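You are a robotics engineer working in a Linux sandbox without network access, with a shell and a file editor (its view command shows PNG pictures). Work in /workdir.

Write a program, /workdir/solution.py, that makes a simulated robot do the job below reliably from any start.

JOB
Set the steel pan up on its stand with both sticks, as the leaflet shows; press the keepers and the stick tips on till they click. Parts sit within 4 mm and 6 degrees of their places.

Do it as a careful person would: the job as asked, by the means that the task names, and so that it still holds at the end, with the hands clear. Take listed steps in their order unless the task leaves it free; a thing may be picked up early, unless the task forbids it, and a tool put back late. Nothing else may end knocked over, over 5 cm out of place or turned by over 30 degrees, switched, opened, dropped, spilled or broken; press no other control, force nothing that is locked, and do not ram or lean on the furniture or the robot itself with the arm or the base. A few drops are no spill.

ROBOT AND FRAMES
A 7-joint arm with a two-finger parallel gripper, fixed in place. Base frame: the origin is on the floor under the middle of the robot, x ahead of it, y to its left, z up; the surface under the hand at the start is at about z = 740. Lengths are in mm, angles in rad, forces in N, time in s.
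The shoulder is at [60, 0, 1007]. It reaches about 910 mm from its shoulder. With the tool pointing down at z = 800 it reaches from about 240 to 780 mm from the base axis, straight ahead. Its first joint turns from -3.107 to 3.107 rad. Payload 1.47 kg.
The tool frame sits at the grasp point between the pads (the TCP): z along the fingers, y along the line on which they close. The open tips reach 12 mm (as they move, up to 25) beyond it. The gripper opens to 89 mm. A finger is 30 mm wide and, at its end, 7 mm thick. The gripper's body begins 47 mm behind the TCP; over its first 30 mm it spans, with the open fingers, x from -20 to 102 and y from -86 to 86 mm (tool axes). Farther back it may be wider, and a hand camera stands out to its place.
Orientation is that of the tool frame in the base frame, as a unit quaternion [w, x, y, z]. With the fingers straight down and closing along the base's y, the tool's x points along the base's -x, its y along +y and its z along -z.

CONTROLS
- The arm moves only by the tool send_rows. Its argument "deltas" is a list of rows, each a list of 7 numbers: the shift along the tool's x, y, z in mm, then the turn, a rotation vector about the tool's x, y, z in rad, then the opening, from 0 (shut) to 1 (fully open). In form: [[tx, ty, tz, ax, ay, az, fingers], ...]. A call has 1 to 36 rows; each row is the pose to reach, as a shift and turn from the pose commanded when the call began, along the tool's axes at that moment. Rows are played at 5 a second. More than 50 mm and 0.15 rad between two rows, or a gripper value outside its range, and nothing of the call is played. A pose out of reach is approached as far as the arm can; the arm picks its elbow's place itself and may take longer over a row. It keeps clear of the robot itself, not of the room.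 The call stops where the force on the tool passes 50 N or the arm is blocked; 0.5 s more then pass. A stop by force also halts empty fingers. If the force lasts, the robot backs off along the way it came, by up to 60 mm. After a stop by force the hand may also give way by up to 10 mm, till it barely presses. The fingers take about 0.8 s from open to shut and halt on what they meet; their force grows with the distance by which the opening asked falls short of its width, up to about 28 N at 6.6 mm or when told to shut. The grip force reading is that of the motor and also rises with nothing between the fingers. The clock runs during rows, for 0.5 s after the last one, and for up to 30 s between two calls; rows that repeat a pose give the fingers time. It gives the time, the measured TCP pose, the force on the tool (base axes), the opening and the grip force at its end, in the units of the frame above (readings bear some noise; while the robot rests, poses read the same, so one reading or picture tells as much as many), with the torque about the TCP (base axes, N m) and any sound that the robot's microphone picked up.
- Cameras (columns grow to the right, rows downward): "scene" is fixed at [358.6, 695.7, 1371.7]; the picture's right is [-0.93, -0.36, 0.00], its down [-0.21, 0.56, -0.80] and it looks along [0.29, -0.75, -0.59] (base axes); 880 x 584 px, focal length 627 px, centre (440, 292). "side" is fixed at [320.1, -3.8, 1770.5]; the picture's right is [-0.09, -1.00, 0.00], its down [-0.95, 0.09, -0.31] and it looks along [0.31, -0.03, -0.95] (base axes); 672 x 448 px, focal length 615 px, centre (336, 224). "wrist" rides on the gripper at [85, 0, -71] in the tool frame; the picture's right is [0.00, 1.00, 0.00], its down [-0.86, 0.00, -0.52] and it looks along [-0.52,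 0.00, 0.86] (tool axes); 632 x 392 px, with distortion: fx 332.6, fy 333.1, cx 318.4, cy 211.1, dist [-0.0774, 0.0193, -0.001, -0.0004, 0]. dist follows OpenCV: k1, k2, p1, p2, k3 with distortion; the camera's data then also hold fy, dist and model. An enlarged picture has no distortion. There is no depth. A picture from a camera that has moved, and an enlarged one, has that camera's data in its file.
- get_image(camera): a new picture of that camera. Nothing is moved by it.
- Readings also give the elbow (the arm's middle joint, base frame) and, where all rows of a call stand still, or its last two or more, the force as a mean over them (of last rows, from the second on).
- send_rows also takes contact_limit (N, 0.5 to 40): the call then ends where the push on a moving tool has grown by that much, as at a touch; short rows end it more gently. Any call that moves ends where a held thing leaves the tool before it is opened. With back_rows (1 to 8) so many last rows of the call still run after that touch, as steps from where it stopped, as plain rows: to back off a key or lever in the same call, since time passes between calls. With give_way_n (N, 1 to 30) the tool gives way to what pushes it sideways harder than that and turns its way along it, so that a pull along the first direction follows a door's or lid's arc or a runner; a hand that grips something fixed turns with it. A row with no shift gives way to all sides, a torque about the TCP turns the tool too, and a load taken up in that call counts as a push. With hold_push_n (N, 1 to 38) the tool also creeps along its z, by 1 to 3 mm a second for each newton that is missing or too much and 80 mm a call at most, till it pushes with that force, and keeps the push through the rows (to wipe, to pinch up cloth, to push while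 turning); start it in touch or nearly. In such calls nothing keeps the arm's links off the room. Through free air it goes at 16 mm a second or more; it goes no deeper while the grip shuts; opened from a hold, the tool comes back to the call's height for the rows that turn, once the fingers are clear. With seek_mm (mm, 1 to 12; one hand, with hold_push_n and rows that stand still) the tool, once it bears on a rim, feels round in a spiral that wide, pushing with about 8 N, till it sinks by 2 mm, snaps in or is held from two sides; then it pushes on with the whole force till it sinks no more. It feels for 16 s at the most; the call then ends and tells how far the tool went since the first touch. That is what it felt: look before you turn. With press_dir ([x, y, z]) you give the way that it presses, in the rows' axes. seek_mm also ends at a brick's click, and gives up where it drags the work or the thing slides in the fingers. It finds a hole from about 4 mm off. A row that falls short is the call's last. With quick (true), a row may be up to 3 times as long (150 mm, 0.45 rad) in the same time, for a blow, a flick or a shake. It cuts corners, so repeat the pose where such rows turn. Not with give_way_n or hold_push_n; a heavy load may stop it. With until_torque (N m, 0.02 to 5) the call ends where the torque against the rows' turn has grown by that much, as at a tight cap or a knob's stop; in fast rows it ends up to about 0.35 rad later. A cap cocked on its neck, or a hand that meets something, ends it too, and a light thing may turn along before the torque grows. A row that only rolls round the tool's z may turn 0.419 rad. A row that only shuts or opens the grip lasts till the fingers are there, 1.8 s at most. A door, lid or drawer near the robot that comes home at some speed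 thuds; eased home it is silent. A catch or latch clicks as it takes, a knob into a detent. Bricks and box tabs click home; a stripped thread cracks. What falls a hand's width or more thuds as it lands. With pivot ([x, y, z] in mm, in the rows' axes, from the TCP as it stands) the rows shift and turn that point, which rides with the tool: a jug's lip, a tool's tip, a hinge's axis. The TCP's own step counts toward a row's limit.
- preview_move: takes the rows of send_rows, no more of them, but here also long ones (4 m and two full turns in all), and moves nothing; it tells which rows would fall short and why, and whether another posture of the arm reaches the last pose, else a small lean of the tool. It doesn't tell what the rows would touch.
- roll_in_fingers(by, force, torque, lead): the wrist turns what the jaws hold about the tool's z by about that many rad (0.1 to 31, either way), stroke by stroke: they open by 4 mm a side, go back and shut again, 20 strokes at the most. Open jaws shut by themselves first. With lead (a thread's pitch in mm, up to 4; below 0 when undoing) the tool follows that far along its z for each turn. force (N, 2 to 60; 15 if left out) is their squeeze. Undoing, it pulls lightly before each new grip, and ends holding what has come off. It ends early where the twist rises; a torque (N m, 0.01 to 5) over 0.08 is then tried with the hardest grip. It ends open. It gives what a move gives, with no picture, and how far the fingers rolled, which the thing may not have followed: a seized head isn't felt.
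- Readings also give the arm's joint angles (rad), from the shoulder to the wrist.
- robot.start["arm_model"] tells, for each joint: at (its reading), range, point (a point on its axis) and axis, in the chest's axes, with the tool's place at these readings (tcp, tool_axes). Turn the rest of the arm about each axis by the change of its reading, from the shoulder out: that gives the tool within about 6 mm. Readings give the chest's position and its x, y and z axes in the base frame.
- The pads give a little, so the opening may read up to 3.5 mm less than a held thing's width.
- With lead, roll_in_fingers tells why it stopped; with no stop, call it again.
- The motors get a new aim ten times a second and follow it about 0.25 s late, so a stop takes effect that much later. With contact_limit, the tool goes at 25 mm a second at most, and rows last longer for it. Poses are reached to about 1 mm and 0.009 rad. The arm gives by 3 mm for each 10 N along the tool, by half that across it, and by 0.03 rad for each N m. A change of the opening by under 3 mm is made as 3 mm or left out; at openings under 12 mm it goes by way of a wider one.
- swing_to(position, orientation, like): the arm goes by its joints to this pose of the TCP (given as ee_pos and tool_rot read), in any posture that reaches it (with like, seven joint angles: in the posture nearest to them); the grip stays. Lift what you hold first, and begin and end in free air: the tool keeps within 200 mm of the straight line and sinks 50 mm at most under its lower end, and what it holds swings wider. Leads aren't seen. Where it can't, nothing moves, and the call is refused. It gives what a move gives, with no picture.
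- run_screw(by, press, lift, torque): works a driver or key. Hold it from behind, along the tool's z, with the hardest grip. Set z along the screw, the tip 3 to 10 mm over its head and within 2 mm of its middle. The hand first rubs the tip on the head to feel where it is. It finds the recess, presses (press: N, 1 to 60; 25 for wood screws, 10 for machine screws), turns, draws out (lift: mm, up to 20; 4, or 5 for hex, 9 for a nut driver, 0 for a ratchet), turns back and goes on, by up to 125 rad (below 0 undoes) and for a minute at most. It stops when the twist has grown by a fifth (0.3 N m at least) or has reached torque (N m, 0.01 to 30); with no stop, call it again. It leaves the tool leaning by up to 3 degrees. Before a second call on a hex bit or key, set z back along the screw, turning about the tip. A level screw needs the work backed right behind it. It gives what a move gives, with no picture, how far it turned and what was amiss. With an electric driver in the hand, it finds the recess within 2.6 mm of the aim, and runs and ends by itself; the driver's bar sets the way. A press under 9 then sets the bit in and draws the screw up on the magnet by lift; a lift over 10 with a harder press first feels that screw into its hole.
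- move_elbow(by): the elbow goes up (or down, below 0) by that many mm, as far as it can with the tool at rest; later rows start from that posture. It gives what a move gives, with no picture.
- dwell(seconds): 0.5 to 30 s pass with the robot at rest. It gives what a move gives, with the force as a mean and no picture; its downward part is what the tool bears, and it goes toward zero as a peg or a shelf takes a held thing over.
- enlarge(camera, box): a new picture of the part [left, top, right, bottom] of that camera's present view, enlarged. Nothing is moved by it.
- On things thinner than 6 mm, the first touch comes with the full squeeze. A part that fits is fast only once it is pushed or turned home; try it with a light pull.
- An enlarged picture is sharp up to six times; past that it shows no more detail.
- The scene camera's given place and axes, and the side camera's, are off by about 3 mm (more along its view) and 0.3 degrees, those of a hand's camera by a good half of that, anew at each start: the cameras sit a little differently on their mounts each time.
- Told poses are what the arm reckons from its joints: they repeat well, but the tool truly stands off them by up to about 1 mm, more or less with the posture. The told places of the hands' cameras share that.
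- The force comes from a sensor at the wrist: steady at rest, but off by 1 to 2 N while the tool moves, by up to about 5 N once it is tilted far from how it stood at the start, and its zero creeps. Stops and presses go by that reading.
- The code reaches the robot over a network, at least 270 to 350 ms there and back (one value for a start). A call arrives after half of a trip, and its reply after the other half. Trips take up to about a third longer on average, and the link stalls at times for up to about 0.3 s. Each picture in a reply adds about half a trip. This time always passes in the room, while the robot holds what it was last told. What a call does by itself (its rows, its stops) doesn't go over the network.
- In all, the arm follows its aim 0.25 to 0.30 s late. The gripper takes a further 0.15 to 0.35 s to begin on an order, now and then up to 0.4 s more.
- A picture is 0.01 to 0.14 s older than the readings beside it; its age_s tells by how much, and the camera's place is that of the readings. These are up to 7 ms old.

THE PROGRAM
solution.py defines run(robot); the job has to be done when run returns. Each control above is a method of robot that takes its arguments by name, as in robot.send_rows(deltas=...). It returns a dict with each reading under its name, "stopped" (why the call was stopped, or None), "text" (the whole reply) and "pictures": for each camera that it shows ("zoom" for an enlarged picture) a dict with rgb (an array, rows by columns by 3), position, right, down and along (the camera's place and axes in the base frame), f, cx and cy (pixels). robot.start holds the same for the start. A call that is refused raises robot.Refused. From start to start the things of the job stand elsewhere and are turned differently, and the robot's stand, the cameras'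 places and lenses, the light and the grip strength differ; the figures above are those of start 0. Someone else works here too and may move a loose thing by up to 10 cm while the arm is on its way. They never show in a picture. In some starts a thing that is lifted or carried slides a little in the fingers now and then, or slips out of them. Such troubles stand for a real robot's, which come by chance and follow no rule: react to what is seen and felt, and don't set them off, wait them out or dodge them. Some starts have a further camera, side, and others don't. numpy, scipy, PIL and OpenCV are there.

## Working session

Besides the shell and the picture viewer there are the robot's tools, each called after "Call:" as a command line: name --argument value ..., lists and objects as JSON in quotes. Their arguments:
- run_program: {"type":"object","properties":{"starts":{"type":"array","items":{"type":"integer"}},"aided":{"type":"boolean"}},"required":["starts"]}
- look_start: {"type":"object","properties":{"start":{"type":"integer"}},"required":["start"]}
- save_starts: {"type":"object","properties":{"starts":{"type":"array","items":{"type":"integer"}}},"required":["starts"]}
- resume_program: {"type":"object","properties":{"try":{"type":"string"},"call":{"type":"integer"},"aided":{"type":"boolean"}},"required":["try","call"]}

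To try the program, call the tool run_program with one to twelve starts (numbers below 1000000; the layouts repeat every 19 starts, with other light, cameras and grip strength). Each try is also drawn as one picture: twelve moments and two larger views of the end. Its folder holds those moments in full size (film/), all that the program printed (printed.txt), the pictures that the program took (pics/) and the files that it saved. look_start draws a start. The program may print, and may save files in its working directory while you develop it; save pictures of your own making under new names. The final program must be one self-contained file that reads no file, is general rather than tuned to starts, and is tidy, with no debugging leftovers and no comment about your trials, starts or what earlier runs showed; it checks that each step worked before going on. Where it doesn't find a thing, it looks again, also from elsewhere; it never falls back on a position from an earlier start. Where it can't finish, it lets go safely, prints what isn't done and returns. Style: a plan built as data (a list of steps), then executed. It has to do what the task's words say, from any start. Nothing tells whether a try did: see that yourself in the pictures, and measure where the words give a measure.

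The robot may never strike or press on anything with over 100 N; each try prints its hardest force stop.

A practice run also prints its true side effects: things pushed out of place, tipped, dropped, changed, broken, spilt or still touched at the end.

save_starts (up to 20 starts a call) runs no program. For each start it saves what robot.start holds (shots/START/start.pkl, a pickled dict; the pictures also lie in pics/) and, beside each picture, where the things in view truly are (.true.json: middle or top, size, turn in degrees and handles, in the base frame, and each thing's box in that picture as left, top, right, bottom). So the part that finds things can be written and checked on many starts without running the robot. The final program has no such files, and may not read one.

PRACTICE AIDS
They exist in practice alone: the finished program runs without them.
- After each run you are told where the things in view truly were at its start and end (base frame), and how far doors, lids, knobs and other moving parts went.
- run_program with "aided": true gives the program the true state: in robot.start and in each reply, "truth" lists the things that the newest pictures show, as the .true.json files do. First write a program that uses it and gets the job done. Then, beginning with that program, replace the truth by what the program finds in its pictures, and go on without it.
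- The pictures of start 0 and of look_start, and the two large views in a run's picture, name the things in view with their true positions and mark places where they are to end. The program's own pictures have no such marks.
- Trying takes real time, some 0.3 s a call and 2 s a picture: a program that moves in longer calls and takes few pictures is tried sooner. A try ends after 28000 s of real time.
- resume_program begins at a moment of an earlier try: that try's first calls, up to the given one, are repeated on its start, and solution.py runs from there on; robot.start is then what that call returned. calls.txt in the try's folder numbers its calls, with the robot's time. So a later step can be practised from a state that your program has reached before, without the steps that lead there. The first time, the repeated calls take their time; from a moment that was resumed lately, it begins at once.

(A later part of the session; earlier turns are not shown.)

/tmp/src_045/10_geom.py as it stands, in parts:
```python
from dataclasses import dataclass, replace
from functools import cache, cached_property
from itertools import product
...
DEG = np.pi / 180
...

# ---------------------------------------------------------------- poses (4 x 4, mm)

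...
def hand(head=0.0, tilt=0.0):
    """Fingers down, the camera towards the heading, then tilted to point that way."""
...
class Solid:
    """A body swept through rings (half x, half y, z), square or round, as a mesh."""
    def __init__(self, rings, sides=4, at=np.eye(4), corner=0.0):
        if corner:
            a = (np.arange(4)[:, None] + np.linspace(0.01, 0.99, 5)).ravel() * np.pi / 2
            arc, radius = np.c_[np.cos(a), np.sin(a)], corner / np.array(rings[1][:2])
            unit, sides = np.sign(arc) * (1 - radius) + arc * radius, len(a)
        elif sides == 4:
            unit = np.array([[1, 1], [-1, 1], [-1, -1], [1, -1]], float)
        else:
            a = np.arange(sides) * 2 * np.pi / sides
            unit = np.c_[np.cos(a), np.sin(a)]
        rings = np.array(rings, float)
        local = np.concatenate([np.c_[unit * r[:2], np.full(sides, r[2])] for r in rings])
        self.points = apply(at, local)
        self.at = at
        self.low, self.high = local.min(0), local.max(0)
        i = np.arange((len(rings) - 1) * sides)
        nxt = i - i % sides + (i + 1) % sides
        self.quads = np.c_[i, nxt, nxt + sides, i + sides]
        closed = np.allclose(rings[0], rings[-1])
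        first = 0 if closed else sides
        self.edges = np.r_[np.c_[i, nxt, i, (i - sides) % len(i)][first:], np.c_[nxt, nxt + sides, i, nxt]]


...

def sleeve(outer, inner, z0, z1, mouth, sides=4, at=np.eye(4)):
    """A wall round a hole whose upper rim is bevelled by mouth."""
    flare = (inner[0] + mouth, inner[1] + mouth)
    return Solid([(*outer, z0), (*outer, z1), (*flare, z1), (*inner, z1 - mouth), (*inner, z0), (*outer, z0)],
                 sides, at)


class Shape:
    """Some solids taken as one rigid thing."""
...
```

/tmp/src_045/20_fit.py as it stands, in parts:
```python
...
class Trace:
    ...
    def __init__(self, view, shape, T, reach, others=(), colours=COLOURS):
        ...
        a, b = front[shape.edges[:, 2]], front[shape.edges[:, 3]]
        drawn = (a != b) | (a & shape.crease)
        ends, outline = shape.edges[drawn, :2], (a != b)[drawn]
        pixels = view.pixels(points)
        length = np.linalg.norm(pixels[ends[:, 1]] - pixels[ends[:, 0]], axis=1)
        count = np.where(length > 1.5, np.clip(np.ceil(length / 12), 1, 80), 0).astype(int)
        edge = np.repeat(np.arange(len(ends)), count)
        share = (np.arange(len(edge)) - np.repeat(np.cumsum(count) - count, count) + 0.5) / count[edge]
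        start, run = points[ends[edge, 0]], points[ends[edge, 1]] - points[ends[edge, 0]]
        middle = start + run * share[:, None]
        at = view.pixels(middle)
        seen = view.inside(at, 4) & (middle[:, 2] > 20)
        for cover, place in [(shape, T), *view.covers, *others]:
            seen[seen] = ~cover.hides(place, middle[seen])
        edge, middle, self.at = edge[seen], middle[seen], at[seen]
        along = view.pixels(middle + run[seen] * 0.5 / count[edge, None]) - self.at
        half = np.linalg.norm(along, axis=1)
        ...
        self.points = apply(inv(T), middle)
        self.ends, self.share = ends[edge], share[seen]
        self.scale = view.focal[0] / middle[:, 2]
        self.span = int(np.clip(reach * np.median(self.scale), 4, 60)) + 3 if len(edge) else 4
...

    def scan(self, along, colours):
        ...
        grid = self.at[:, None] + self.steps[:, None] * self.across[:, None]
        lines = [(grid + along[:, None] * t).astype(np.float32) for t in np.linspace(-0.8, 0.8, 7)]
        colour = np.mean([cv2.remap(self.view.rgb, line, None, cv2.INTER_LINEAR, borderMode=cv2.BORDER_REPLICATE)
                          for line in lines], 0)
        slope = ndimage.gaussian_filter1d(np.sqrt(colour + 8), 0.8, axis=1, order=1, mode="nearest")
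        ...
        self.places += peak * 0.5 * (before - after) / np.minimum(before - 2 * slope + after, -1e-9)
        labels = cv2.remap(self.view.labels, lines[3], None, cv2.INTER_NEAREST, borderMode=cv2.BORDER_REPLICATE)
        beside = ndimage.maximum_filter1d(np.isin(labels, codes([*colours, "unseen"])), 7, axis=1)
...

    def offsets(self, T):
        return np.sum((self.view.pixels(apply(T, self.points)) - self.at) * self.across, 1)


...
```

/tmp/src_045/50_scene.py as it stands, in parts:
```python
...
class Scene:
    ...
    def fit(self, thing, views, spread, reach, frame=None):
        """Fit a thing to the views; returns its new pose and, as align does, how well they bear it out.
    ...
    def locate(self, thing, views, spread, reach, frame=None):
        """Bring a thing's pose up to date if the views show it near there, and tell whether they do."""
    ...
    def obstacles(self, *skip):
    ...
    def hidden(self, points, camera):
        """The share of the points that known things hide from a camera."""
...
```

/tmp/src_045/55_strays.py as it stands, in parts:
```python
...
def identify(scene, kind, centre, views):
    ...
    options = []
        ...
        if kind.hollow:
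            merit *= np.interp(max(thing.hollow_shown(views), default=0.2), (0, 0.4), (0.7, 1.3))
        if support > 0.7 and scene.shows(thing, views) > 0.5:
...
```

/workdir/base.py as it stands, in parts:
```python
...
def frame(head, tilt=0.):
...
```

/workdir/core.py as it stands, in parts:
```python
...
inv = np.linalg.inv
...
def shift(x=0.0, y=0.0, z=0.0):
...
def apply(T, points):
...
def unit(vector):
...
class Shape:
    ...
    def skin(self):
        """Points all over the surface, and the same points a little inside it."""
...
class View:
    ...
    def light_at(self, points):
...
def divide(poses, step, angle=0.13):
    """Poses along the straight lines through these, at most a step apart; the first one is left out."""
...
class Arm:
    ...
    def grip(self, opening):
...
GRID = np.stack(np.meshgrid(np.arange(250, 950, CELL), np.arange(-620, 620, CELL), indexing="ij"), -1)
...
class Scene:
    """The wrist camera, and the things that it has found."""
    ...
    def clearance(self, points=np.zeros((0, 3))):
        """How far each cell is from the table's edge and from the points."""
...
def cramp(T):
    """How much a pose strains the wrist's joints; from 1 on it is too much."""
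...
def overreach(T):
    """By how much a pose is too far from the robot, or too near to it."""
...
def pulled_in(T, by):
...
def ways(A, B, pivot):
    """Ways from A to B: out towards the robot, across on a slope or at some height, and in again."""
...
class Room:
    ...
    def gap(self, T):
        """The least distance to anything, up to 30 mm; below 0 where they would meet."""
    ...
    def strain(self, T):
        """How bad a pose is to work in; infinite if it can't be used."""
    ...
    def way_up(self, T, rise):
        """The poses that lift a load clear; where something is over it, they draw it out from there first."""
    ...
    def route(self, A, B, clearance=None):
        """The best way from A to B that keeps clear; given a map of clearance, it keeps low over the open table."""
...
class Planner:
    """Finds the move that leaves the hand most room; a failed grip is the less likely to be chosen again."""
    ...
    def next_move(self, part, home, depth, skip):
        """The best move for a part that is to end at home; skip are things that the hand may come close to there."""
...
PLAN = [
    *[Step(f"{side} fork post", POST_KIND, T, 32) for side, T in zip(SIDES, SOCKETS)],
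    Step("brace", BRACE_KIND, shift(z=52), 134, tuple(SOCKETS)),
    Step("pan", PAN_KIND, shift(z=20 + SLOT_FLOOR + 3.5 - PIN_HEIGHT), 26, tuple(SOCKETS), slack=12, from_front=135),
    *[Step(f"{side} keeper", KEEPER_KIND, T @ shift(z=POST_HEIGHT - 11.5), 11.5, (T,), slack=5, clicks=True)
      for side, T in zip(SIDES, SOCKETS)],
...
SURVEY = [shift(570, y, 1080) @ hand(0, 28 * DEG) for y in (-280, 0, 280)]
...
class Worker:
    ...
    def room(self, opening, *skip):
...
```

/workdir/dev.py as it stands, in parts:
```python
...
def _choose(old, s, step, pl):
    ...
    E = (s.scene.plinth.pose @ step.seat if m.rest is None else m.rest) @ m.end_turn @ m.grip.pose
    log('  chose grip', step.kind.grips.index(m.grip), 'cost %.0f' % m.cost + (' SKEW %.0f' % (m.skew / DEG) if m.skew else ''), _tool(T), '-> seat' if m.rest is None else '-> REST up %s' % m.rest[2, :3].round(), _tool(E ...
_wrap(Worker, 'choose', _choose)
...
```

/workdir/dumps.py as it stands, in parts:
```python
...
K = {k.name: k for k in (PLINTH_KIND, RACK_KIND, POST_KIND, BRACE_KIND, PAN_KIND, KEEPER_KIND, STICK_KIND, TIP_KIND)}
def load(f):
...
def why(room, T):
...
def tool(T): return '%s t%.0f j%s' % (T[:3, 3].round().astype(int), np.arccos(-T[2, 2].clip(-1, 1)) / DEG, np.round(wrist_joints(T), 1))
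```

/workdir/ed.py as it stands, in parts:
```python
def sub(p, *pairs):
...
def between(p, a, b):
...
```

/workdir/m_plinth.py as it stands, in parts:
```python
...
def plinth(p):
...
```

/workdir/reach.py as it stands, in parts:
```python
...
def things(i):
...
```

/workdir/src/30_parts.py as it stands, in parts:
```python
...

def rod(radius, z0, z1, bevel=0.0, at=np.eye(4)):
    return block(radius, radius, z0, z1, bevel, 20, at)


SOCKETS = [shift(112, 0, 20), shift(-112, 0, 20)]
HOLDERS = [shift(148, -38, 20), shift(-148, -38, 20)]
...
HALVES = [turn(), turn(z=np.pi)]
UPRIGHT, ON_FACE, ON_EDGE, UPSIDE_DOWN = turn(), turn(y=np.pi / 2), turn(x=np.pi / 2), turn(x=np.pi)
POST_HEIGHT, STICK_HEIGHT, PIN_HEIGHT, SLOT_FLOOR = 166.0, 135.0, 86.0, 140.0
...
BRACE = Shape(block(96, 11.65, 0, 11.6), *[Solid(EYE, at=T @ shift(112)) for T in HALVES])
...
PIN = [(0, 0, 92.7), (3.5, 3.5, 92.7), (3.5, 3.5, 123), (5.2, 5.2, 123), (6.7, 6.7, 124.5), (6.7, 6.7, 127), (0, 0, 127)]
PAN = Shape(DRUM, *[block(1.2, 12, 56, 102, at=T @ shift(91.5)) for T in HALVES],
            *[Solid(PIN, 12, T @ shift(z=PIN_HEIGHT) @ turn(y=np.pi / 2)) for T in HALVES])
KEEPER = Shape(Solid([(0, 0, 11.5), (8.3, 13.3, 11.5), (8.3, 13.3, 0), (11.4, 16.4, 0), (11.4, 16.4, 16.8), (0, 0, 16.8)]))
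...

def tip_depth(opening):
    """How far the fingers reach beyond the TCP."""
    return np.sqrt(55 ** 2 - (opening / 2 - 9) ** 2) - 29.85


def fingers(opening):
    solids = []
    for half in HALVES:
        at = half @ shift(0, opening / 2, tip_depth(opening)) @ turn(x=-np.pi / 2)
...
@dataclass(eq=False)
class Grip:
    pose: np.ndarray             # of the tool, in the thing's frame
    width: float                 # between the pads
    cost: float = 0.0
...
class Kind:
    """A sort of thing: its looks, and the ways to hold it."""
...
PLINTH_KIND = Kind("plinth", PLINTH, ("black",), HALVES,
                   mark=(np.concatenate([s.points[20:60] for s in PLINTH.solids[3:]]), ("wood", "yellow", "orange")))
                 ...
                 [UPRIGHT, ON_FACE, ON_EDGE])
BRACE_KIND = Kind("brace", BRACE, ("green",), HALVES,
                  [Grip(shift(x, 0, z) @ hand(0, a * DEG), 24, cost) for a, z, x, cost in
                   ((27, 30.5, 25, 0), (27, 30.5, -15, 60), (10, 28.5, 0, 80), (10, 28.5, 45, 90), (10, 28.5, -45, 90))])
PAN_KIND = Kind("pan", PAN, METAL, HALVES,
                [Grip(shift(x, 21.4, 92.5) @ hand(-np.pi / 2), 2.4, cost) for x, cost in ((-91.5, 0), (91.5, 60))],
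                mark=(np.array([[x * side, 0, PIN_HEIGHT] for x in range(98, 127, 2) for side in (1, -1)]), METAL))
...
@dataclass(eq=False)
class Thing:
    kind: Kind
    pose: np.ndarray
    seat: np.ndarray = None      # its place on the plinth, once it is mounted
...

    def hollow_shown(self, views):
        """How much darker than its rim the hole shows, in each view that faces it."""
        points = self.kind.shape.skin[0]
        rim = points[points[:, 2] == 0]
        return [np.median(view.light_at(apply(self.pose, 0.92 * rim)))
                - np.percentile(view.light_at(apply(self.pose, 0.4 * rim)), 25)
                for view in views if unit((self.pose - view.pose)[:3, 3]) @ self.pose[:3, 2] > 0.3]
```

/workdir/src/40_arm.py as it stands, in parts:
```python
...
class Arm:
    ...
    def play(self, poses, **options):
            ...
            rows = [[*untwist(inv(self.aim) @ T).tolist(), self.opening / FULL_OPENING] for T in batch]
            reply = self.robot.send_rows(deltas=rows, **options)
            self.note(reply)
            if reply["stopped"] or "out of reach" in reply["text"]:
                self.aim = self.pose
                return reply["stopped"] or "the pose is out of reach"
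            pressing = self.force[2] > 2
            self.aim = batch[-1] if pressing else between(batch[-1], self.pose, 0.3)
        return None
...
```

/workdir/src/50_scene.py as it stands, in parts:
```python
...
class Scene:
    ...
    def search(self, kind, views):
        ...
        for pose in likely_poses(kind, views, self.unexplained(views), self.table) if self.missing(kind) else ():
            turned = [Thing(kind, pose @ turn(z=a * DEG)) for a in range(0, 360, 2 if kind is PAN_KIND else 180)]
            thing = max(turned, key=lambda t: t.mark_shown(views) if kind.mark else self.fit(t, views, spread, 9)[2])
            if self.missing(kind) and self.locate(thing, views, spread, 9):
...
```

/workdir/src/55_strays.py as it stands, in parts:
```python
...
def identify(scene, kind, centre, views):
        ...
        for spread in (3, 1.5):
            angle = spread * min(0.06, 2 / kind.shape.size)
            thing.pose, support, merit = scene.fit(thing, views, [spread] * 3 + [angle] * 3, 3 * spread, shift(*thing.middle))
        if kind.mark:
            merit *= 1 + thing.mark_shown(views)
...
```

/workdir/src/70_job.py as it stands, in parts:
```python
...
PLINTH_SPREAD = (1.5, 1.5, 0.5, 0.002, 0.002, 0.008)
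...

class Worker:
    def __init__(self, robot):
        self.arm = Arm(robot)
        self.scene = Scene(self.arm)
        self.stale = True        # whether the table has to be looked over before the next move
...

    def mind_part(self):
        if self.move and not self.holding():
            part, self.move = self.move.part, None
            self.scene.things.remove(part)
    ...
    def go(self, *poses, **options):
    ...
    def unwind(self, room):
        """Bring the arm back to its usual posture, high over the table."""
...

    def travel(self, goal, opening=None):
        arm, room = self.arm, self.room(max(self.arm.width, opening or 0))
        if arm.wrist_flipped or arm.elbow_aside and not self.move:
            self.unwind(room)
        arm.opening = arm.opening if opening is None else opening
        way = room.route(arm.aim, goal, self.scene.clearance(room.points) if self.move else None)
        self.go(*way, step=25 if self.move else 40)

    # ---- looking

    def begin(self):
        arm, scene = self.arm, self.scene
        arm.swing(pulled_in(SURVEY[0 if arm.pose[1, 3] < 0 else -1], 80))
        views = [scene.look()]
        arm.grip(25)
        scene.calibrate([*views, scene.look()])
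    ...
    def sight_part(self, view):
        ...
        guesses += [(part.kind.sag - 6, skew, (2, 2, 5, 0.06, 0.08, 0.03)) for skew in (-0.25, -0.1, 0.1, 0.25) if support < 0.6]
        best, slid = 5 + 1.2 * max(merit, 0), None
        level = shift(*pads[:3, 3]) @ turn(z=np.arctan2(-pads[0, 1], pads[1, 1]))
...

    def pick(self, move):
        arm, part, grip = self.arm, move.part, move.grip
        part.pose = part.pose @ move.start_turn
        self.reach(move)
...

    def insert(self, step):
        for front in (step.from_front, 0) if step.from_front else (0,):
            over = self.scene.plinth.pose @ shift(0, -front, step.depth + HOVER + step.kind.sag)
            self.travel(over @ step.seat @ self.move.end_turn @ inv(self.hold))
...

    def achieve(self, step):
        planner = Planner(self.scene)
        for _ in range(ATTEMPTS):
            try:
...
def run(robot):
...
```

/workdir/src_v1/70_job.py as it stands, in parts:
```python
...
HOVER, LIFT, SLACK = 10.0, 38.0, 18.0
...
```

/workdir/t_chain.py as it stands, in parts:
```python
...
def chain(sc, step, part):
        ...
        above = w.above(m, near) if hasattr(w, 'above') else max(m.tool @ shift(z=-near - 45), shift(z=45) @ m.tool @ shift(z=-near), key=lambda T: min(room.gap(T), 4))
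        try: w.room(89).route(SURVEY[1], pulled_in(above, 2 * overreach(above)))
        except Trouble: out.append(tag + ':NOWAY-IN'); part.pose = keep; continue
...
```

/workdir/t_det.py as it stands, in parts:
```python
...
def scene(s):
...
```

```bash
cd /workdir; pkill -f t_chain.py; wc -l /tmp/chain1.txt; grep -c "LOOP\|DEAD\|NOTAKE" /tmp/chain1.txt; grep "LOOP\|DEAD\|NOTAKE\|NOWAY" /tmp/chain1.txt; cat t_mc.py; cat ed.py
```

```text
74 /tmp/chain1.txt
7
20_498_150 left stick F z745 16s g15:NOWAY-IN g15:NOWAY-IN g19>F g9
21_552_161 left stick F z745 19s g8:NOWAY-IN g8:NOWAY-IN g8:NOWAY-IN g8:NOWAY-IN g8:NOWAY-IN g8:NOWAY-IN LOOP
21_609_-228 right stick tip U z750 60s g9>F g3:NOWAY-IN g3:NOWAY-IN g4:NOWAY-IN g4:NOWAY-IN g4:NOWAY-IN LOOP
20_569_119 right stick tip U z770 65s g9>F g3:NOWAY-IN g3:NOWAY-IN g3:NOWAY-IN g4:NOWAY-IN g4:NOWAY-IN LOOP
20_514_209 left stick tip F z750 58s g3:NOWAY-IN g3:NOWAY-IN g3:NOWAY-IN g3:NOWAY-IN g4:NOWAY-IN g4:NOWAY-IN LOOP
23_701_59 left keeper U z748 69s g35:NOWAY-IN g35:NOWAY-IN g27:NOWAY-IN g27:NOWAY-IN g27:NOWAY-IN g35:NOWAY-IN LOOP
23_648_-142 right stick F z745 30s g7:NOWAY-OUT g7:NOWAY-OUT g9:NOWAY-OUT g9:NOWAY-OUT g8:NOWAY-OUT g8:NOWAY-OUT LOOP
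22_690_33 left keeper U z748 190s g10s:NOWAY-IN g10s:NOWAY-IN g10s:NOWAY-IN g10s:NOWAY-IN g10s:NOWAY-IN g10s:NOWAY-IN LOOP
"""how often a part dropped near its carry can be taken"""
import sys; sys.dont_write_bytecode = True
from t_det import *
from scipy.spatial import cKDTree
from multiprocessing import Pool
import pickle, os
def cases(s, n, seed=0):
    sc, views, T = scene(s); rng = np.random.default_rng(s + seed); out = []
    for step in PLAN:
        part = sc.loose(step.kind)[0]; home = sc.plinth.pose @ step.seat; a = part.middle; k = step.kind
        if k is not PAN_KIND:
            pts = sc.obstacles(part); tree = cKDTree(pts); pl = sc.plinth.pose; got = 0
            while got < n:
                xy = (a + (home[:3, 3] - a) * rng.random())[:2] + rng.normal(size=2) * 60
                pose = shift(*xy, sc.table) @ turn(z=rng.random() * 6.3) @ k.resting(k.rests[rng.integers(len(k.rests))])
                loc = apply(inv(pl) @ pose, k.shape.middle)
                if PLAN.index(step) > 3 and np.hypot(*loc[:2]) < 80: continue
                if abs(loc[0]) < 164 and abs(loc[1]) < 57: pose = shift(z=19.5) @ pose
                P = apply(pose, k.shape.skin[0]); P = P[P[:, 2] > P[:, 2].min() + 5]
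                if tree.query(P)[0].min() < 3.5 or not sc.ground[cells_of(P)].all(): continue
                if any(((q > s_.low + 1) & (q < s_.high - 1)).all(1).any() for t in sc.things if t is not part for s_ in t.kind.shape.solids[:1] for q in [apply(inv(t.pose), P)]): continue
                got += 1; part.pose = pose; yield sc, step, part, loc
        part.pose, part.seat = home, step.seat
def draw(sc, part, st):
    im = np.full((200, 200, 3), 255, np.uint8); P = sc.obstacles(part); P = P[np.argsort(P[:, 2])]
    def px(p): return (100 - (p[:, 1::-1] - part.middle[1::-1]) * 0.8).astype(int)
    for q, z in zip(px(P), P[:, 2]): cv2.circle(im, tuple(map(int, q)), 2, [int(np.clip(200 - (z - 740) * 1.1, 0, 255))] * 3, -1)
    for q in px(apply(part.pose, part.kind.shape.skin[0])): cv2.circle(im, tuple(map(int, q)), 1, (0, 0, 255), -1)
    cv2.circle(im, tuple(map(int, px(part.pose[None, :3, 3])[0])), 3, (255, 0, 0), -1)
    cv2.putText(im, '%s r%.0f z%.0f %s' % (part.kind.name[-4:], np.linalg.norm(part.middle[:2]), part.middle[2] - 740, 'UFE'[[2, 0, 1].index(np.abs(part.pose[2, :3]).argmax())]), (2, 12), 0, .45, (0, 128, 0)); im[0] = im[:, 0] = 0
    if st:
        a, b, c = [tuple(map(int, q)) for q in px(np.array([apply(st[0], [0, 0, 24]), apply(st[1], [0, 0, 24]), apply(st[0], [0, 0, -60])]))]
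        cv2.arrowedLine(im, a, b, (0, 200, 0), 2); cv2.line(im, a, c, (255, 120, 0), 3)
    return im
def one(s):
    R = []
    for sc, step, part, loc in cases(s, int(sys.argv[1])):
        c = min(t.cost for t in Planner(sc).takes(part, [0])); t0 = time.time(); st = None if np.isfinite(c) else None; R.append((s, step.kind.name, part.middle, loc, part.pose[2, :3], c, None if np.isfinite(c) else draw(sc, part, st), st, time.time() - t0))
    return R
if __name__ == '__main__':
    t0 = time.time(); R = sum(Pool(2).map(one, range(20, 32)), [])
    for k in COUNTS:
        r = [x for x in R if x[1] == k.name]; bad = [x for x in r if not np.isfinite(x[5])]
        if r: print(k.name, len(bad), '/', len(r), 'no stroke', sum(x[7] is None for x in bad), 'max t %.0f' % max(x[8] for x in r))
    print(time.time() - t0); ims = [x[6] for k in COUNTS for x in R if x[1] == k.name and x[6] is not None][::2][:54]; ims += [ims[0] * 0] * (-len(ims) % 9)
    cv2.imwrite('/tmp/a.png', np.vstack([np.hstack(ims[i:i + 9]) for i in range(0, len(ims), 9)]))
def sub(p, *pairs):
    s=open(p).read()
    for a,b in pairs:
        assert s.count(a)==1,(p,a,s.count(a)); s=s.replace(a,b)
    open(p,'w').write(s)
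def between(p, a, b):
    s=open(p).read(); i=s.index(a); return s[i:s.index(b,i)]
```

```bash
cd /workdir; python3 - <<'E'
from ed import *
old=between('src/30_parts.py','    def hollow_shown','\n\n\n') if False else open('src/30_parts.py').read().split('    def hollow_shown')[1]
s=open('src/30_parts.py').read().split('    def hollow_shown')[0]
s+='''    def hollow_shown(self, views):
        """How much more the underside looks like a hole, darker than its rim, than the top does."""
        points, shades = self.kind.shape.skin[0], []
        rim = points[points[:, 2] == 0]
        for end in (self.pose, self.pose @ shift(z=points[:, 2].max()) @ UPSIDE_DOWN):
            seen = [np.median(view.light_at(apply(end, 0.92 * rim)))
                    - np.percentile(view.light_at(apply(end, 0.4 * rim)), 25)
                    for view in views if unit((end - view.pose)[:3, 3]) @ end[:3, 2] > 0.3]
            shades.append(np.clip(max(seen, default=0.12), 0, 0.32))
        return shades[0] - shades[1]
'''
open('src/30_parts.py','w').write(s)
sub('src/55_strays.py',("merit *= np.interp(max(thing.hollow_shown(views), default=0.2), (0, 0.4), (0.7, 1.3))","merit *= 1 + 1.5 * thing.hollow_shown(views)"))
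E
bash build.sh; cat t_ident.py
cat > t_case.py <<'E'
import sys; sys.dont_write_bytecode=True
from dumps import *
import time
def case(name):
    d=pickle.load(open('/tmp/ch_%s.pkl'%name,'rb')); sc=Scene(None); sc.table=d['table']; sc.things=[Thing(K[n],p,s) for n,p,s in d['things']]
    sc.plinth=next(t for t in sc.things if t.kind is PLINTH_KIND); sc.clutter=d['clutter']; sc.ground=np.unpackbits(d['ground'])[:GRID.size//2].reshape(GRID.shape[:2])>0
    return sc, next(s for s in PLAN if s.name==d['step']), sc.things[d['part']]
def explain(room,A,B,n=6):
    ends=[(T[:3,3],room.gap(T)-1.5,overreach(T)+1) for T in (A,B)]; print('A',tool(A),why(room,A),'B',tool(B),why(room,B),'cramp %.2f over %.0f'%(cramp(B),overreach(B))); R=[]
    for way in ways(A,B,room.pivot):
        c=np.zeros(4); worst=None
        for T in divide(way,18,.15):
            wanted=min(25,*[g+.15*np.linalg.norm(T[:3,3]-at) for at,g,_ in ends]); gap=room.gap(T)
            c+=[.3*max(0,wanted-gap)**2,8000*(gap<min(wanted,3)),300*max(0,overreach(T)-max(o for _,_,o in ends)),1000*max(0,cramp(T)-1)]
            if gap<min(wanted,3): worst=(T[:3,3].round(),round(gap,1))
        R.append((c.sum(),c.round(),worst,[T[:3,3].round().astype(int).tolist() for T in way]))
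    for r in sorted(R,key=lambda r:r[0])[:n]: print(r[1],r[2],r[3][0],r[3][len(r[3])//2],r[3][-3:])
if __name__=='__main__':
  for name in sys.argv[1:]:
    sc,step,part=case(name); w=Worker.__new__(Worker); w.scene=sc; w.move=None; P=Planner(sc); home=sc.plinth.pose@step.seat
    m=P.next_move(part,home,step.depth,[]); print(name,'g',step.kind.grips.index(m.grip),'cost %.0f'%m.cost,m.rest is not None)
    part.pose=part.pose@m.start_turn; room=w.room(m.opening); near=28
    above=max(m.tool@shift(z=-near-45),shift(z=45)@m.tool@shift(z=-near),key=lambda T:min(room.gap(T),4)); print('grip',tool(m.tool),why(room,m.tool),'above gap',room.gap(above))
    explain(w.room(89),SURVEY[1],pulled_in(above,2*overreach(above)),3)
E
time python3 t_case.py 21_552_161 20_514_209 23_701_59 20_498_150
```

```text
"""identify() on all recorded inspections, against the logged truth"""
from dumps import *
import glob, re
from multiprocessing import Pool
def one(f):
    s, vs, k, c = load(f); L = open(f[:f.rindex('/')] + '/log.txt').read().split('\n')
    i = next(i for i, l in enumerate(L) if l.startswith('  IDENT [%d,' % vs[0].n) or l.startswith('  IDENT [%d]' % vs[0].n)); tr = next((eval(l[8:]) for l in L[i:i + 2] if l.startswith('  TRUTH [')), None)
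    t = identify(s, k, c, vs); near = tr and min(tr, key=lambda x: np.linalg.norm(x[0] - c))
    if near and np.linalg.norm(near[0] - c) > 30 + k.shape.size / 2: near = 'none'
    if not t: return '%s %s None truth %s' % (f[5:-4], k.name[-5:], near), near and near != 'none'
    _, sup, m = s.fit(t, vs, [.3] * 3 + [.003] * 3, 2); tilt = np.arccos(t.pose[2, 2].clip(-1, 1)) / DEG
    bad = near == 'none' or near and (np.linalg.norm(t.middle - near[0]) > 3 or abs(tilt - near[1]) > 5)
    return '%s %s %s t%.0f sup %.2f/%.0f col %.2f truth %s' % (f[5:-4], k.name[-5:], t.middle.round(), tilt, sup, m, s.shows(t, vs), near), bad or sup < .85
if __name__ == '__main__':
    fs = sorted(sum([glob.glob('runs/%s/ident*.pkl' % p) for p in sys.argv[1:]], [])); R = Pool(2).map(one, fs)
    for r, bad in R: bad and print(r.replace('  ', ' '))
    print(len(R), 'dumps,', sum('None t' in r for r, _ in R), 'none')
21_552_161 g 8 cost 197 False
grip [566 165 770] t35 j[0.  1.7 0. ] g2 above gap 30.0
A [ 570    0 1080] t28 j[0.  0.7 0. ] g30 B [536 155 830] t35 j[0.  1.7 0. ] g-6 cramp 0.00 over 0
[  137. 24000.     0.     0.] (array([519., 149., 830.]), np.float64(-12.8)) [570, 0, 1080] [403, 112, 830] [[430, 0, 1080], [403, 112, 830], [536, 155, 830]]
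[   59. 32000.     0.     0.] (array([566., 135., 874.]), np.float64(-1.4)) [570, 0, 1080] [565, 164, 830] [[570, 0, 1080], [565, 164, 830], [536, 155, 830]]
[  158. 32000.     0.     0.] (array([519., 149., 830.]), np.float64(-12.8)) [570, 0, 1080] [403, 112, 830] [[403, 112, 830], [403, 112, 830], [536, 155, 830]]
20_514_209 g 3 cost 178 False
grip [519 207 770] t35 j[0.4 1.4 0.5] g6 above gap 14.365928955655255
A [ 570    0 1080] t28 j[0.  0.7 0. ] g30 B [558 191 830] t35 j[0.3 1.6 0.5] g0 cramp 0.01 over 0
[   36. 24000.     0.     0.] (array([549., 190., 845.]), np.float64(-0.5)) [570, 0, 1080] [420, 165, 1080] [[420, 165, 1080], [420, 165, 1080], [558, 191, 830]]
[   36. 24000.     0.     0.] (array([549., 190., 845.]), np.float64(-0.5)) [570, 0, 1080] [420, 165, 1080] [[420, 165, 1080], [420, 165, 1080], [558, 191, 830]]
[   36. 24000.     0.     0.] (array([549., 190., 845.]), np.float64(-0.5)) [570, 0, 1080] [420, 165, 1080] [[420, 165, 1080], [420, 165, 1080], [558, 191, 830]]
23_701_59 g 35 cost 332 False
grip [701  60 770] t30 j[0.7 0.9 1.9] g5 above gap 4.169679182319101
A [ 570    0 1080] t28 j[0.  0.7 0. ] g30 B [688  94 834] t30 j[0.6 1.  1.9] g-10 cramp 0.04 over 0
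[    4. 24000.     0.     0.] (array([690.,  94., 851.]), np.float64(-10.4)) [570, 0, 1080] [668, 69, 1080] [[717, 104, 1080], [717, 104, 1080], [688, 94, 834]]
[   10. 24000.     0.     0.] (array([717., 104., 834.]), np.float64(-9.7)) [570, 0, 1080] [668, 69, 916] [[668, 69, 916], [717, 104, 834], [688, 94, 834]]
[    5. 24000.  3100.     0.] (array([690.,  94., 851.]), np.float64(-10.5)) [570, 0, 1080] [668, 69, 1100] [[717, 104, 1100], [717, 104, 1100], [688, 94, 834]]
20_498_150 g 15 cost 585 True
grip [525 169 766] t0 j[0.  0.6 0.3] g4 above gap 10.534852281981175
A [ 570    0 1080] t28 j[0.  0.7 0. ] g30 B [525 169 839] t0 j[0.  0.8 0.3] g-5 cramp 0.01 over 0
[    5. 16000.     0.     0.] (array([508., 163., 839.]), np.float64(-6.5)) [570, 0, 1080] [514, 73, 960] [[514, 73, 960], [459, 145, 839], [525, 169, 839]]
[    5. 16000.     0.     0.] (array([508., 163., 839.]), np.float64(-6.5)) [570, 0, 1080] [479, 73, 960] [[479, 73, 960], [459, 145, 839], [525, 169, 839]]
[    5. 16000.     0.     0.] (array([508., 163., 839.]), np.float64(-6.5)) [570, 0, 1080] [500, 0, 1080] [[500, 0, 1080], [459, 145, 839], [525, 169, 839]]
real	0m29.232s
user	0m28.716s
sys	0m0.288s
```

```bash
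cd /workdir; python3 - <<'E'
from ed import *
sub('src/70_job.py',(between('src/70_job.py','    def travel','    # ---- looking'),'''    def travel(self, goal, opening=None):
        """Go to a pose by a clear way. Fingers that are to close do so first, those that are to open only there."""
        arm = self.arm
        opening = arm.opening if opening is None else opening
        if opening < arm.opening:
            arm.grip(opening)
        room = self.room(arm.width)
        if arm.wrist_flipped or arm.elbow_aside and not self.move:
            self.unwind(room)
        way = room.route(arm.aim, goal, self.scene.clearance(room.points) if self.move else None)
        self.go(*way, step=25 if self.move else 40)
        if opening > arm.opening:
            arm.grip(opening)

'''))
sub('t_chain.py',("w.room(89).route(SURVEY[1]","room.route(SURVEY[1]"))
sub('t_case.py',("explain(w.room(89),SURVEY[1],pulled_in(above,2*overreach(above)),3)","""explain(room,SURVEY[1],pulled_in(above,2*overreach(above)),2)
    k=step.kind; w.move,w.hold=m,inv(m.grip.pose); r=w.room(m.grip.width); ups=r.way_up(m.tool,LIFT+k.sag); end=(home if m.rest is None else m.rest)@m.end_turn
    print('drawn',(ups[1]-ups[0])[:3,3].round(),[why(r,T) for T in ups]); explain(r,ups[-1],shift(z=k.sag+(step.depth+HOVER if m.rest is None else LIFT))@end@m.grip.pose,3)"""))
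E
bash build.sh; time python3 t_case.py 23_648_-142 22_690_33
```

```text
23_648_-142 g 7 cost 184 False
grip [ 651 -158  769] t45 j[0.6 1.6 2.3] g3 above gap 30.0
A [ 570    0 1080] t28 j[0.  0.7 0. ] g30 B [ 604 -174  821] t45 j[0.6 1.6 2.4] g2 cramp 0.05 over 0
[  677. 32000.     0.     0.] (array([ 617., -153.,  873.]), np.float64(-6.8)) [570, 0, 1080] [599, -95, 950] [[614, -143, 885], [629, -191, 821], [604, -174, 821]]
[  183.  8000. 26374.     0.] (array([ 604., -174.,  924.]), np.float64(2.5)) [570, 0, 1080] [587, -87, 1080] [[604, -174, 1080], [604, -174, 1080], [604, -174, 821]]
drawn [39. 39.  0.] ['g5', 'far', 'far']
A [ 690 -119  841] t45 j[0.7 1.7 2.2] far B [ 526 -196  924] t45 j[0.4 1.9 0.6] g20 cramp 0.01 over 0
[  101.     0. 22234.     0.] None [690, -119, 841] [553, -95, 977] [[414, -111, 969], [414, -111, 969], [526, -196, 924]]
[  125. 24000.     0.     0.] (array([ 677., -113.,  893.]), np.float64(-2.3)) [690, -119, 841] [549, -101, 1107] [[470, -153, 1099], [470, -153, 1099], [526, -196, 924]]
[  144. 24000.     0.     0.] (array([ 675., -112.,  891.]), np.float64(-2.1)) [690, -119, 841] [549, -101, 1067] [[470, -153, 1059], [470, -153, 1059], [526, -196, 924]]
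22_690_33 g 10 cost 1119 True
grip [693  49 769] t35 j[0.5 1.5 0.9] g-1 above gap 5.404302480652973
A [ 570    0 1080] t28 j[0.  0.7 0. ] g30 B [647  68 829] t35 j[0.5 1.5 0.8] g-3 cramp 0.02 over 0
[  297. 40000.     0.     0.] (array([639.,  65., 845.]), np.float64(-8.2)) [570, 0, 1080] [533, 15, 1100] [[514, 22, 1100], [514, 22, 1100], [647, 68, 829]]
[  297. 40000.     0.     0.] (array([639.,  65., 845.]), np.float64(-8.2)) [570, 0, 1080] [486, 15, 1100] [[514, 22, 1100], [514, 22, 1100], [647, 68, 829]]
drawn [0. 0. 0.] ['g6', 'g6', 'g7']
A [693  49 811] t35 j[0.5 1.6 0.9] g7 B [449 298 810] t55 j[0.8 1.4 2.5] g30 cramp 0.30 over 0
[  0.   0. 122.   0.] None [693, 49, 811] [706, 61, 986] [[449, 298, 986], [449, 298, 986], [449, 298, 810]]
[72.  0. 77.  0.] None [693, 49, 811] [706, 61, 946] [[449, 298, 946], [449, 298, 946], [449, 298, 810]]
[  0.   0. 239.   0.] None [693, 49, 811] [706, 61, 1031] [[449, 298, 1031], [449, 298, 1031], [449, 298, 810]]
real	0m44.374s
user	0m42.198s
sys	0m1.511s
```

```bash
cd /workdir; awk 'length>120{print FILENAME": "FNR": "length": "$0}' src/*.py; python3 -m pyflakes core.py 2>&1 | head; python3 - <<'E'
import ast,re,collections
s=open('core.py').read(); t=ast.parse(s)
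names=collections.Counter(re.findall(r'[A-Za-z_]\w*',s))
defs=set()
for n in ast.walk(t):
    if isinstance(n,(ast.FunctionDef,ast.ClassDef)): defs.add(n.name)
    if isinstance(n,ast.Name) and isinstance(n.ctx,ast.Store): defs.add(n.id)
    if isinstance(n,ast.Attribute) and isinstance(n.ctx,ast.Store): defs.add(n.attr)
    if isinstance(n,ast.arg): defs.add(n.arg)
    if isinstance(n,ast.alias): defs.add(n.asname or n.name)
print([d for d in defs if names[d]<2])
attrs=collections.Counter(n.attr for n in ast.walk(t) if isinstance(n,ast.Attribute) and isinstance(n.ctx,ast.Load))
print({n.attr for n in ast.walk(t) if isinstance(n,ast.Attribute) and isinstance(n.ctx,ast.Store) and not attrs[n.attr]})
for f in ast.walk(t):
    if isinstance(f,ast.FunctionDef):
        st={n.id for n in ast.walk(f) if isinstance(n,ast.Name) and isinstance(n.ctx,ast.Store)}|{a.arg for a in f.args.args}
        ld={n.id for n in ast.walk(f) if isinstance(n,ast.Name) and isinstance(n.ctx,ast.Load)}
        u=st-ld-{'_','self'}
        if u: print(f.name,u)
        top={n.name for n in t.body if isinstance(n,(ast.FunctionDef,ast.ClassDef))}
        if st&top: print('shadows',f.name,st&top)
E
```

```text
src/30_parts.py: 28: 122: DRUM = Solid([(0, 0, 0), (90, 90, 0), (90, 90, 54.7), (90.9, 90.9, 55), (90.9, 90.9, 56), (89, 89, 58.3), (0, 0, 43)], 48)
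src/30_parts.py: 29: 121: PIN = [(0, 0, 92.7), (3.5, 3.5, 92.7), (3.5, 3.5, 123), (5.2, 5.2, 123), (6.7, 6.7, 124.5), (6.7, 6.7, 127), (0, 0, 127)]
src/30_parts.py: 32: 123: KEEPER = Shape(Solid([(0, 0, 11.5), (8.3, 13.3, 11.5), (8.3, 13.3, 0), (11.4, 16.4, 0), (11.4, 16.4, 16.8), (0, 0, 16.8)]))
src/30_parts.py: 137: 121:                    ((27, 30.5, 25, 0), (27, 30.5, -15, 60), (10, 28.5, 0, 80), (10, 28.5, 45, 90), (10, 28.5, -45, 90))])
src/55_strays.py: 81: 126:             thing.pose, support, merit = scene.fit(thing, views, [spread] * 3 + [angle] * 3, 3 * spread, shift(*thing.middle))
src/65_moves.py: 47: 123:         kind, clearance, spots = part.kind, self.scene.clearance(self.scene.obstacles(part)), GRID[::6, ::6].reshape(-1, 2)
src/70_job.py: 130: 128:         for head, tilt, distance in product(range(0, 360, 30), (0, 20, 40), 0.65 * kind.shape.size + np.array([135, 190, 260])):
src/70_job.py: 135: 128:                 options.append((room.strain(tool) + distance / 4 + 300 * scene.hidden(around, tool @ scene.mount), along, tool))
src/70_job.py: 157: 121:         guesses = [(slide, 0, (0.6, 0.6, 5, 0.012, 1.5 * swing, 0.012)) for slide in np.arange(4, part.kind.sag + 1, 10)]
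src/70_job.py: 158: 129:         guesses += [(part.kind.sag - 6, skew, (2, 2, 5, 0.06, 0.08, 0.03)) for skew in (-0.25, -0.1, 0.1, 0.25) if support < 0.6]
src/70_job.py: 175: 122:                 or scene.locate(plinth, [view], PLINTH_SPREAD, 5) or scene.fit(plinth, [view], PLINTH_SPREAD, 5)[2] > -12)
src/70_job.py: 347: 125:         move = min(moves, key=lambda m: m.cost + np.linalg.norm(m.part.middle - home[:3, 3]) / 20 + 1000 * m.part.pose[2, 2])
python3.13: No module named pyflakes
['rod']
{'ends', 'places', 'share'}
shadows __init__ {'unit'}
shadows __init__ {'run'}
shadows search {'turned'}
```

```bash
cd /workdir; cp -r src /tmp/src_pre_tidy; python3 - <<'E'
from ed import *
sub('src/10_geom.py',
("from dataclasses import dataclass, replace\n",'''"""Set the steel pan up on its stand, with both sticks.

PLAN lists the parts in the leaflet's order, each with its place on the plinth. For each step the robot finds the part
with its wrist camera, by fitting a model of it to the edges in the pictures, chooses a grip and a clear way, lets the
part down into its place, presses it till it clicks if it is of that sort, and looks whether it sits there. A part
that has been moved or has fallen is looked for again, and laid down in between if it has to be taken another way.

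Lengths are in mm, angles in rad, forces in N; a pose is a 4 x 4 matrix, in the base frame unless it says otherwise.
"""
from dataclasses import dataclass, replace
'''),
("poses (4 x 4, mm)","poses"),
("            unit, sides = np.sign(arc)","            outline, sides = np.sign(arc)"),
("            unit = np.array([[1, 1]","            outline = np.array([[1, 1]"),
("            unit = np.c_[np.cos(a), np.sin(a)]","            outline = np.c_[np.cos(a), np.sin(a)]"),
("np.c_[unit * r[:2]","np.c_[outline * r[:2]"),
("        first = 0 if closed else sides\n","        first = 0 if closed else sides\n        # an edge is two points and the two quads that meet there\n"),
)
sub('src/20_fit.py',
("        self.ends, self.share = ends[edge], share[seen]\n",""),
("start, run = points","start, line = points"),("start + run * share","start + line * share"),("middle + run[seen]","middle + line[seen]"),
("        lines = [(grid + along","        scans = [(grid + along"),("cv2.remap(self.view.rgb, line, None,","cv2.remap(self.view.rgb, scan, None,"),("for line in lines], 0)","for scan in scans], 0)"),("lines[3], None","scans[3], None"),
("    def offsets(self, T):\n",'    def offsets(self, T):\n        """How far each piece moves across itself, in pixels, if the shape stands at T."""\n'),
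)
sub('src/30_parts.py',
(between('src/30_parts.py','def rod(','SOCKETS ='),''),
("DRUM = Solid([(0, 0, 0), (90, 90, 0), (90, 90, 54.7), (90.9, 90.9, 55), (90.9, 90.9, 56), (89, 89, 58.3), (0, 0, 43)], 48)\n",
 "DRUM = lathed([(0, 0), (90, 0), (90, 54.7), (90.9, 55), (90.9, 56), (89, 58.3), (0, 43)], 48)\n"),
("PIN = [(0, 0, 92.7), (3.5, 3.5, 92.7), (3.5, 3.5, 123), (5.2, 5.2, 123), (6.7, 6.7, 124.5), (6.7, 6.7, 127), (0, 0, 127)]\n",
 "PIN = [(0, 92.7), (3.5, 92.7), (3.5, 123), (5.2, 123), (6.7, 124.5), (6.7, 127), (0, 127)]\n"),
("*[Solid(PIN, 12, T @","*[lathed(PIN, 12, T @"),
(between('src/30_parts.py','KEEPER = Shape','\n\n\ndef tip_depth'),
'''KEEPER = Shape(Solid([(0, 0, 11.5), (8.3, 13.3, 11.5), (8.3, 13.3, 0), (11.4, 16.4, 0), (11.4, 16.4, 16.8),
                      (0, 0, 16.8)]))
STICK = Shape(lathed([(0, 0), (3.8, 0), (5, 1.2), (5, 133.8), (3.8, STICK_HEIGHT), (0, STICK_HEIGHT)], 20))
TIP = Shape(lathed([(0, 16.3), (5.2, 16.3), (5.2, 0), (9.5, 0), (9.5, 17.3), (7.1, 19.7), (0, 21)], 20))'''),
(between('src/30_parts.py','BRACE_KIND =','PAN_KIND ='),
'''BRACE_KIND = Kind("brace", BRACE, ("green",), HALVES,
                  [Grip(shift(x, 0, z) @ hand(0, a * DEG), 24, cost)
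                   for a, z, x, cost in ((27, 30.5, 25, 0), (27, 30.5, -15, 60),
                                         (10, 28.5, 0, 80), (10, 28.5, 45, 90), (10, 28.5, -45, 90))])
'''),
("def fingers(opening):\n",'def fingers(opening):\n    """The two fingers, in the tool\'s frame."""\n'),
("class Grip:\n",'class Grip:\n    """A way to hold a thing."""\n'),
("class Thing:\n",'class Thing:\n    """A thing that has been found."""\n'),
)
sub('src/10_geom.py',("def sleeve(",'''def lathed(profile, sides, at=np.eye(4)):
    """A round body, given by its (radius, z) from the axis out and back to it."""
    return Solid([(radius, radius, z) for radius, z in profile], sides, at)


def sleeve('''))
sub('src/40_arm.py',
("            reply = self.robot.send_rows(deltas=rows, **options)\n",
"""            try:
                reply = self.robot.send_rows(deltas=rows, **options)
            except self.robot.Refused as refusal:
                return f"the move is refused: {refusal}"
"""),
("            pressing = self.force[2] > 2\n","            # out of touch, the measured pose keeps rounding from adding up in the aim\n            pressing = self.force[2] > 2\n"),
)
sub('src/50_scene.py',("            turned = [Thing(","            tried = [Thing("),("max(turned, key","max(tried, key"))
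sub('src/55_strays.py',("""            angle = spread * min(0.06, 2 / kind.shape.size)
            thing.pose, support, merit = scene.fit(thing, views, [spread] * 3 + [angle] * 3, 3 * spread, shift(*thing.middle))
""","""            spreads = spread * np.repeat([1, min(0.06, 2 / kind.shape.size)], 3)
            thing.pose, support, merit = scene.fit(thing, views, spreads, 3 * spread, shift(*thing.middle))
"""))
sub('src/65_moves.py',("        kind, clearance, spots = part.kind, self.scene.clearance(self.scene.obstacles(part)), GRID[::6, ::6].reshape(-1, 2)\n",
"        kind, spots = part.kind, GRID[::6, ::6].reshape(-1, 2)\n        clearance = self.scene.clearance(self.scene.obstacles(part))\n"))
sub('src/70_job.py',
("        for head, tilt, distance in product(range(0, 360, 30), (0, 20, 40), 0.65 * kind.shape.size + np.array([135, 190, 260])):\n",
 "        distances = 0.65 * kind.shape.size + np.array([135, 190, 260])\n        for head, tilt, distance in product(range(0, 360, 30), (0, 20, 40), distances):\n"),
("                options.append((room.strain(tool) + distance / 4 + 300 * scene.hidden(around, tool @ scene.mount), along, tool))\n",
 "                cost = room.strain(tool) + distance / 4 + 300 * scene.hidden(around, tool @ scene.mount)\n                options.append((cost, along, tool))\n"),
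(between('src/70_job.py',"        guesses = [(slide, 0,","        best, slid ="),
"""        straight, askew = (0.6, 0.6, 5, 0.012, 1.5 * swing, 0.012), (2, 2, 5, 0.06, 0.08, 0.03)
        guesses = [(slide, 0, straight) for slide in np.arange(4, part.kind.sag + 1, 10)]
        if support < 0.6:
            guesses += [(part.kind.sag - 6, skew, askew) for skew in (-0.25, -0.1, 0.1, 0.25)]
"""),
("                or scene.locate(plinth, [view], PLINTH_SPREAD, 5) or scene.fit(","                or scene.locate(plinth, [view], PLINTH_SPREAD, 5)\n                or scene.fit("),
("        move = min(moves, key=lambda m: m.cost + np.linalg.norm(m.part.middle - home[:3, 3]) / 20 + 1000 * m.part.pose[2, 2])\n",
 "        move = min(moves, key=lambda m: m.cost + 1000 * m.part.pose[2, 2]\n                   + np.linalg.norm(m.part.middle - home[:3, 3]) / 20)\n"),
("class Worker:\n",'class Worker:\n    """Carries out the steps."""\n\n'),
("    def mind_part(self):\n",'    def mind_part(self):\n        """Make sure that the part, if there is one, is still in the fingers."""\n'),
("    def begin(self):\n",'    def begin(self):\n        """Go to where the survey starts, and calibrate the camera there."""\n'),
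("    def pick(self, move):\n",'    def pick(self, move):\n        """Take the part and lift it; a soft one is held gently, so that it stays round."""\n'),
("    def insert(self, step):\n",'    def insert(self, step):\n        """Carry the part to its place and let it in, trying a little to each side if it catches."""\n'),
("    def achieve(self, step):\n",'    def achieve(self, step):\n        """Work at a step till it is done or there is no more to try; returns which."""\n'),
)
E
bash build.sh;  awk 'length>120{print FILENAME": "FNR": "length": "$0}' src/*.py; python3 - <<'E'
import sys; sys.dont_write_bytecode=True
import importlib.util,glob,numpy as np
open('/tmp/oldcore.py','w').write(''.join(open(f).read() for f in sorted(glob.glob('/tmp/src_pre_tidy/*.py'))))
sys.path.insert(0,'/tmp'); import oldcore as O, core as C
for n in ('PAN','KEEPER','STICK','TIP','BRACE','POST','PLINTH'): print(n,np.allclose(getattr(O,n).points,getattr(C,n).points))
E
time python3 t_ident.py '03*' '04*'
```

```text
PAN True
KEEPER True
STICK True
TIP True
BRACE True
POST True
PLINTH True
037_start55/ident029 post [757. 302. 760.] t95 sup 0.83/168 col 0.83 truth None
037_start55/ident041 stick [752. 167. 757.] t101 sup 0.74/56 col 0.94 truth None
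037_start55/ident050 post [732. 354. 761.] t96 sup 0.75/118 col 0.70 truth None
037_start55/ident072 post [410. 446. 761.] t96 sup 0.76/117 col 0.59 truth None
044_start202/ident137 k tip [423. 121. 750.] t90 sup 0.83/43 col 0.95 truth ([423.0, 121.0, 749.0], 87)
045_start201/ident078 stick None truth ([560.0, -71.0, 868.0], 71)
045_start201/ident090 stick None truth ([560.0, -71.0, 868.0], 71)
045_start201/ident103 stick None truth ([560.0, -71.0, 868.0], 71)
045_start201/ident115 stick None truth ([560.0, -71.0, 868.0], 71)
045_start201/ident139 stick None truth ([568.0, -187.0, 828.0], 1)
045_start201/ident143 stick None truth ([560.0, -71.0, 868.0], 71)
045_start201/ident156 stick [573. -41. 808.] t88 sup 0.75/4 col 0.67 truth ([560.0, -71.0, 868.0], 71)
045_start201/ident163 stick None truth ([560.0, -71.0, 868.0], 71)
045_start201/ident175 stick None truth ([568.0, -187.0, 828.0], 1)
045_start201/ident188 stick None truth ([560.0, -71.0, 868.0], 71)
045_start201/ident192 stick None truth ([568.0, -187.0, 828.0], 1)
261 dumps, 122 none
real	6m6.571s
user	11m48.311s
sys	0m4.529s
```

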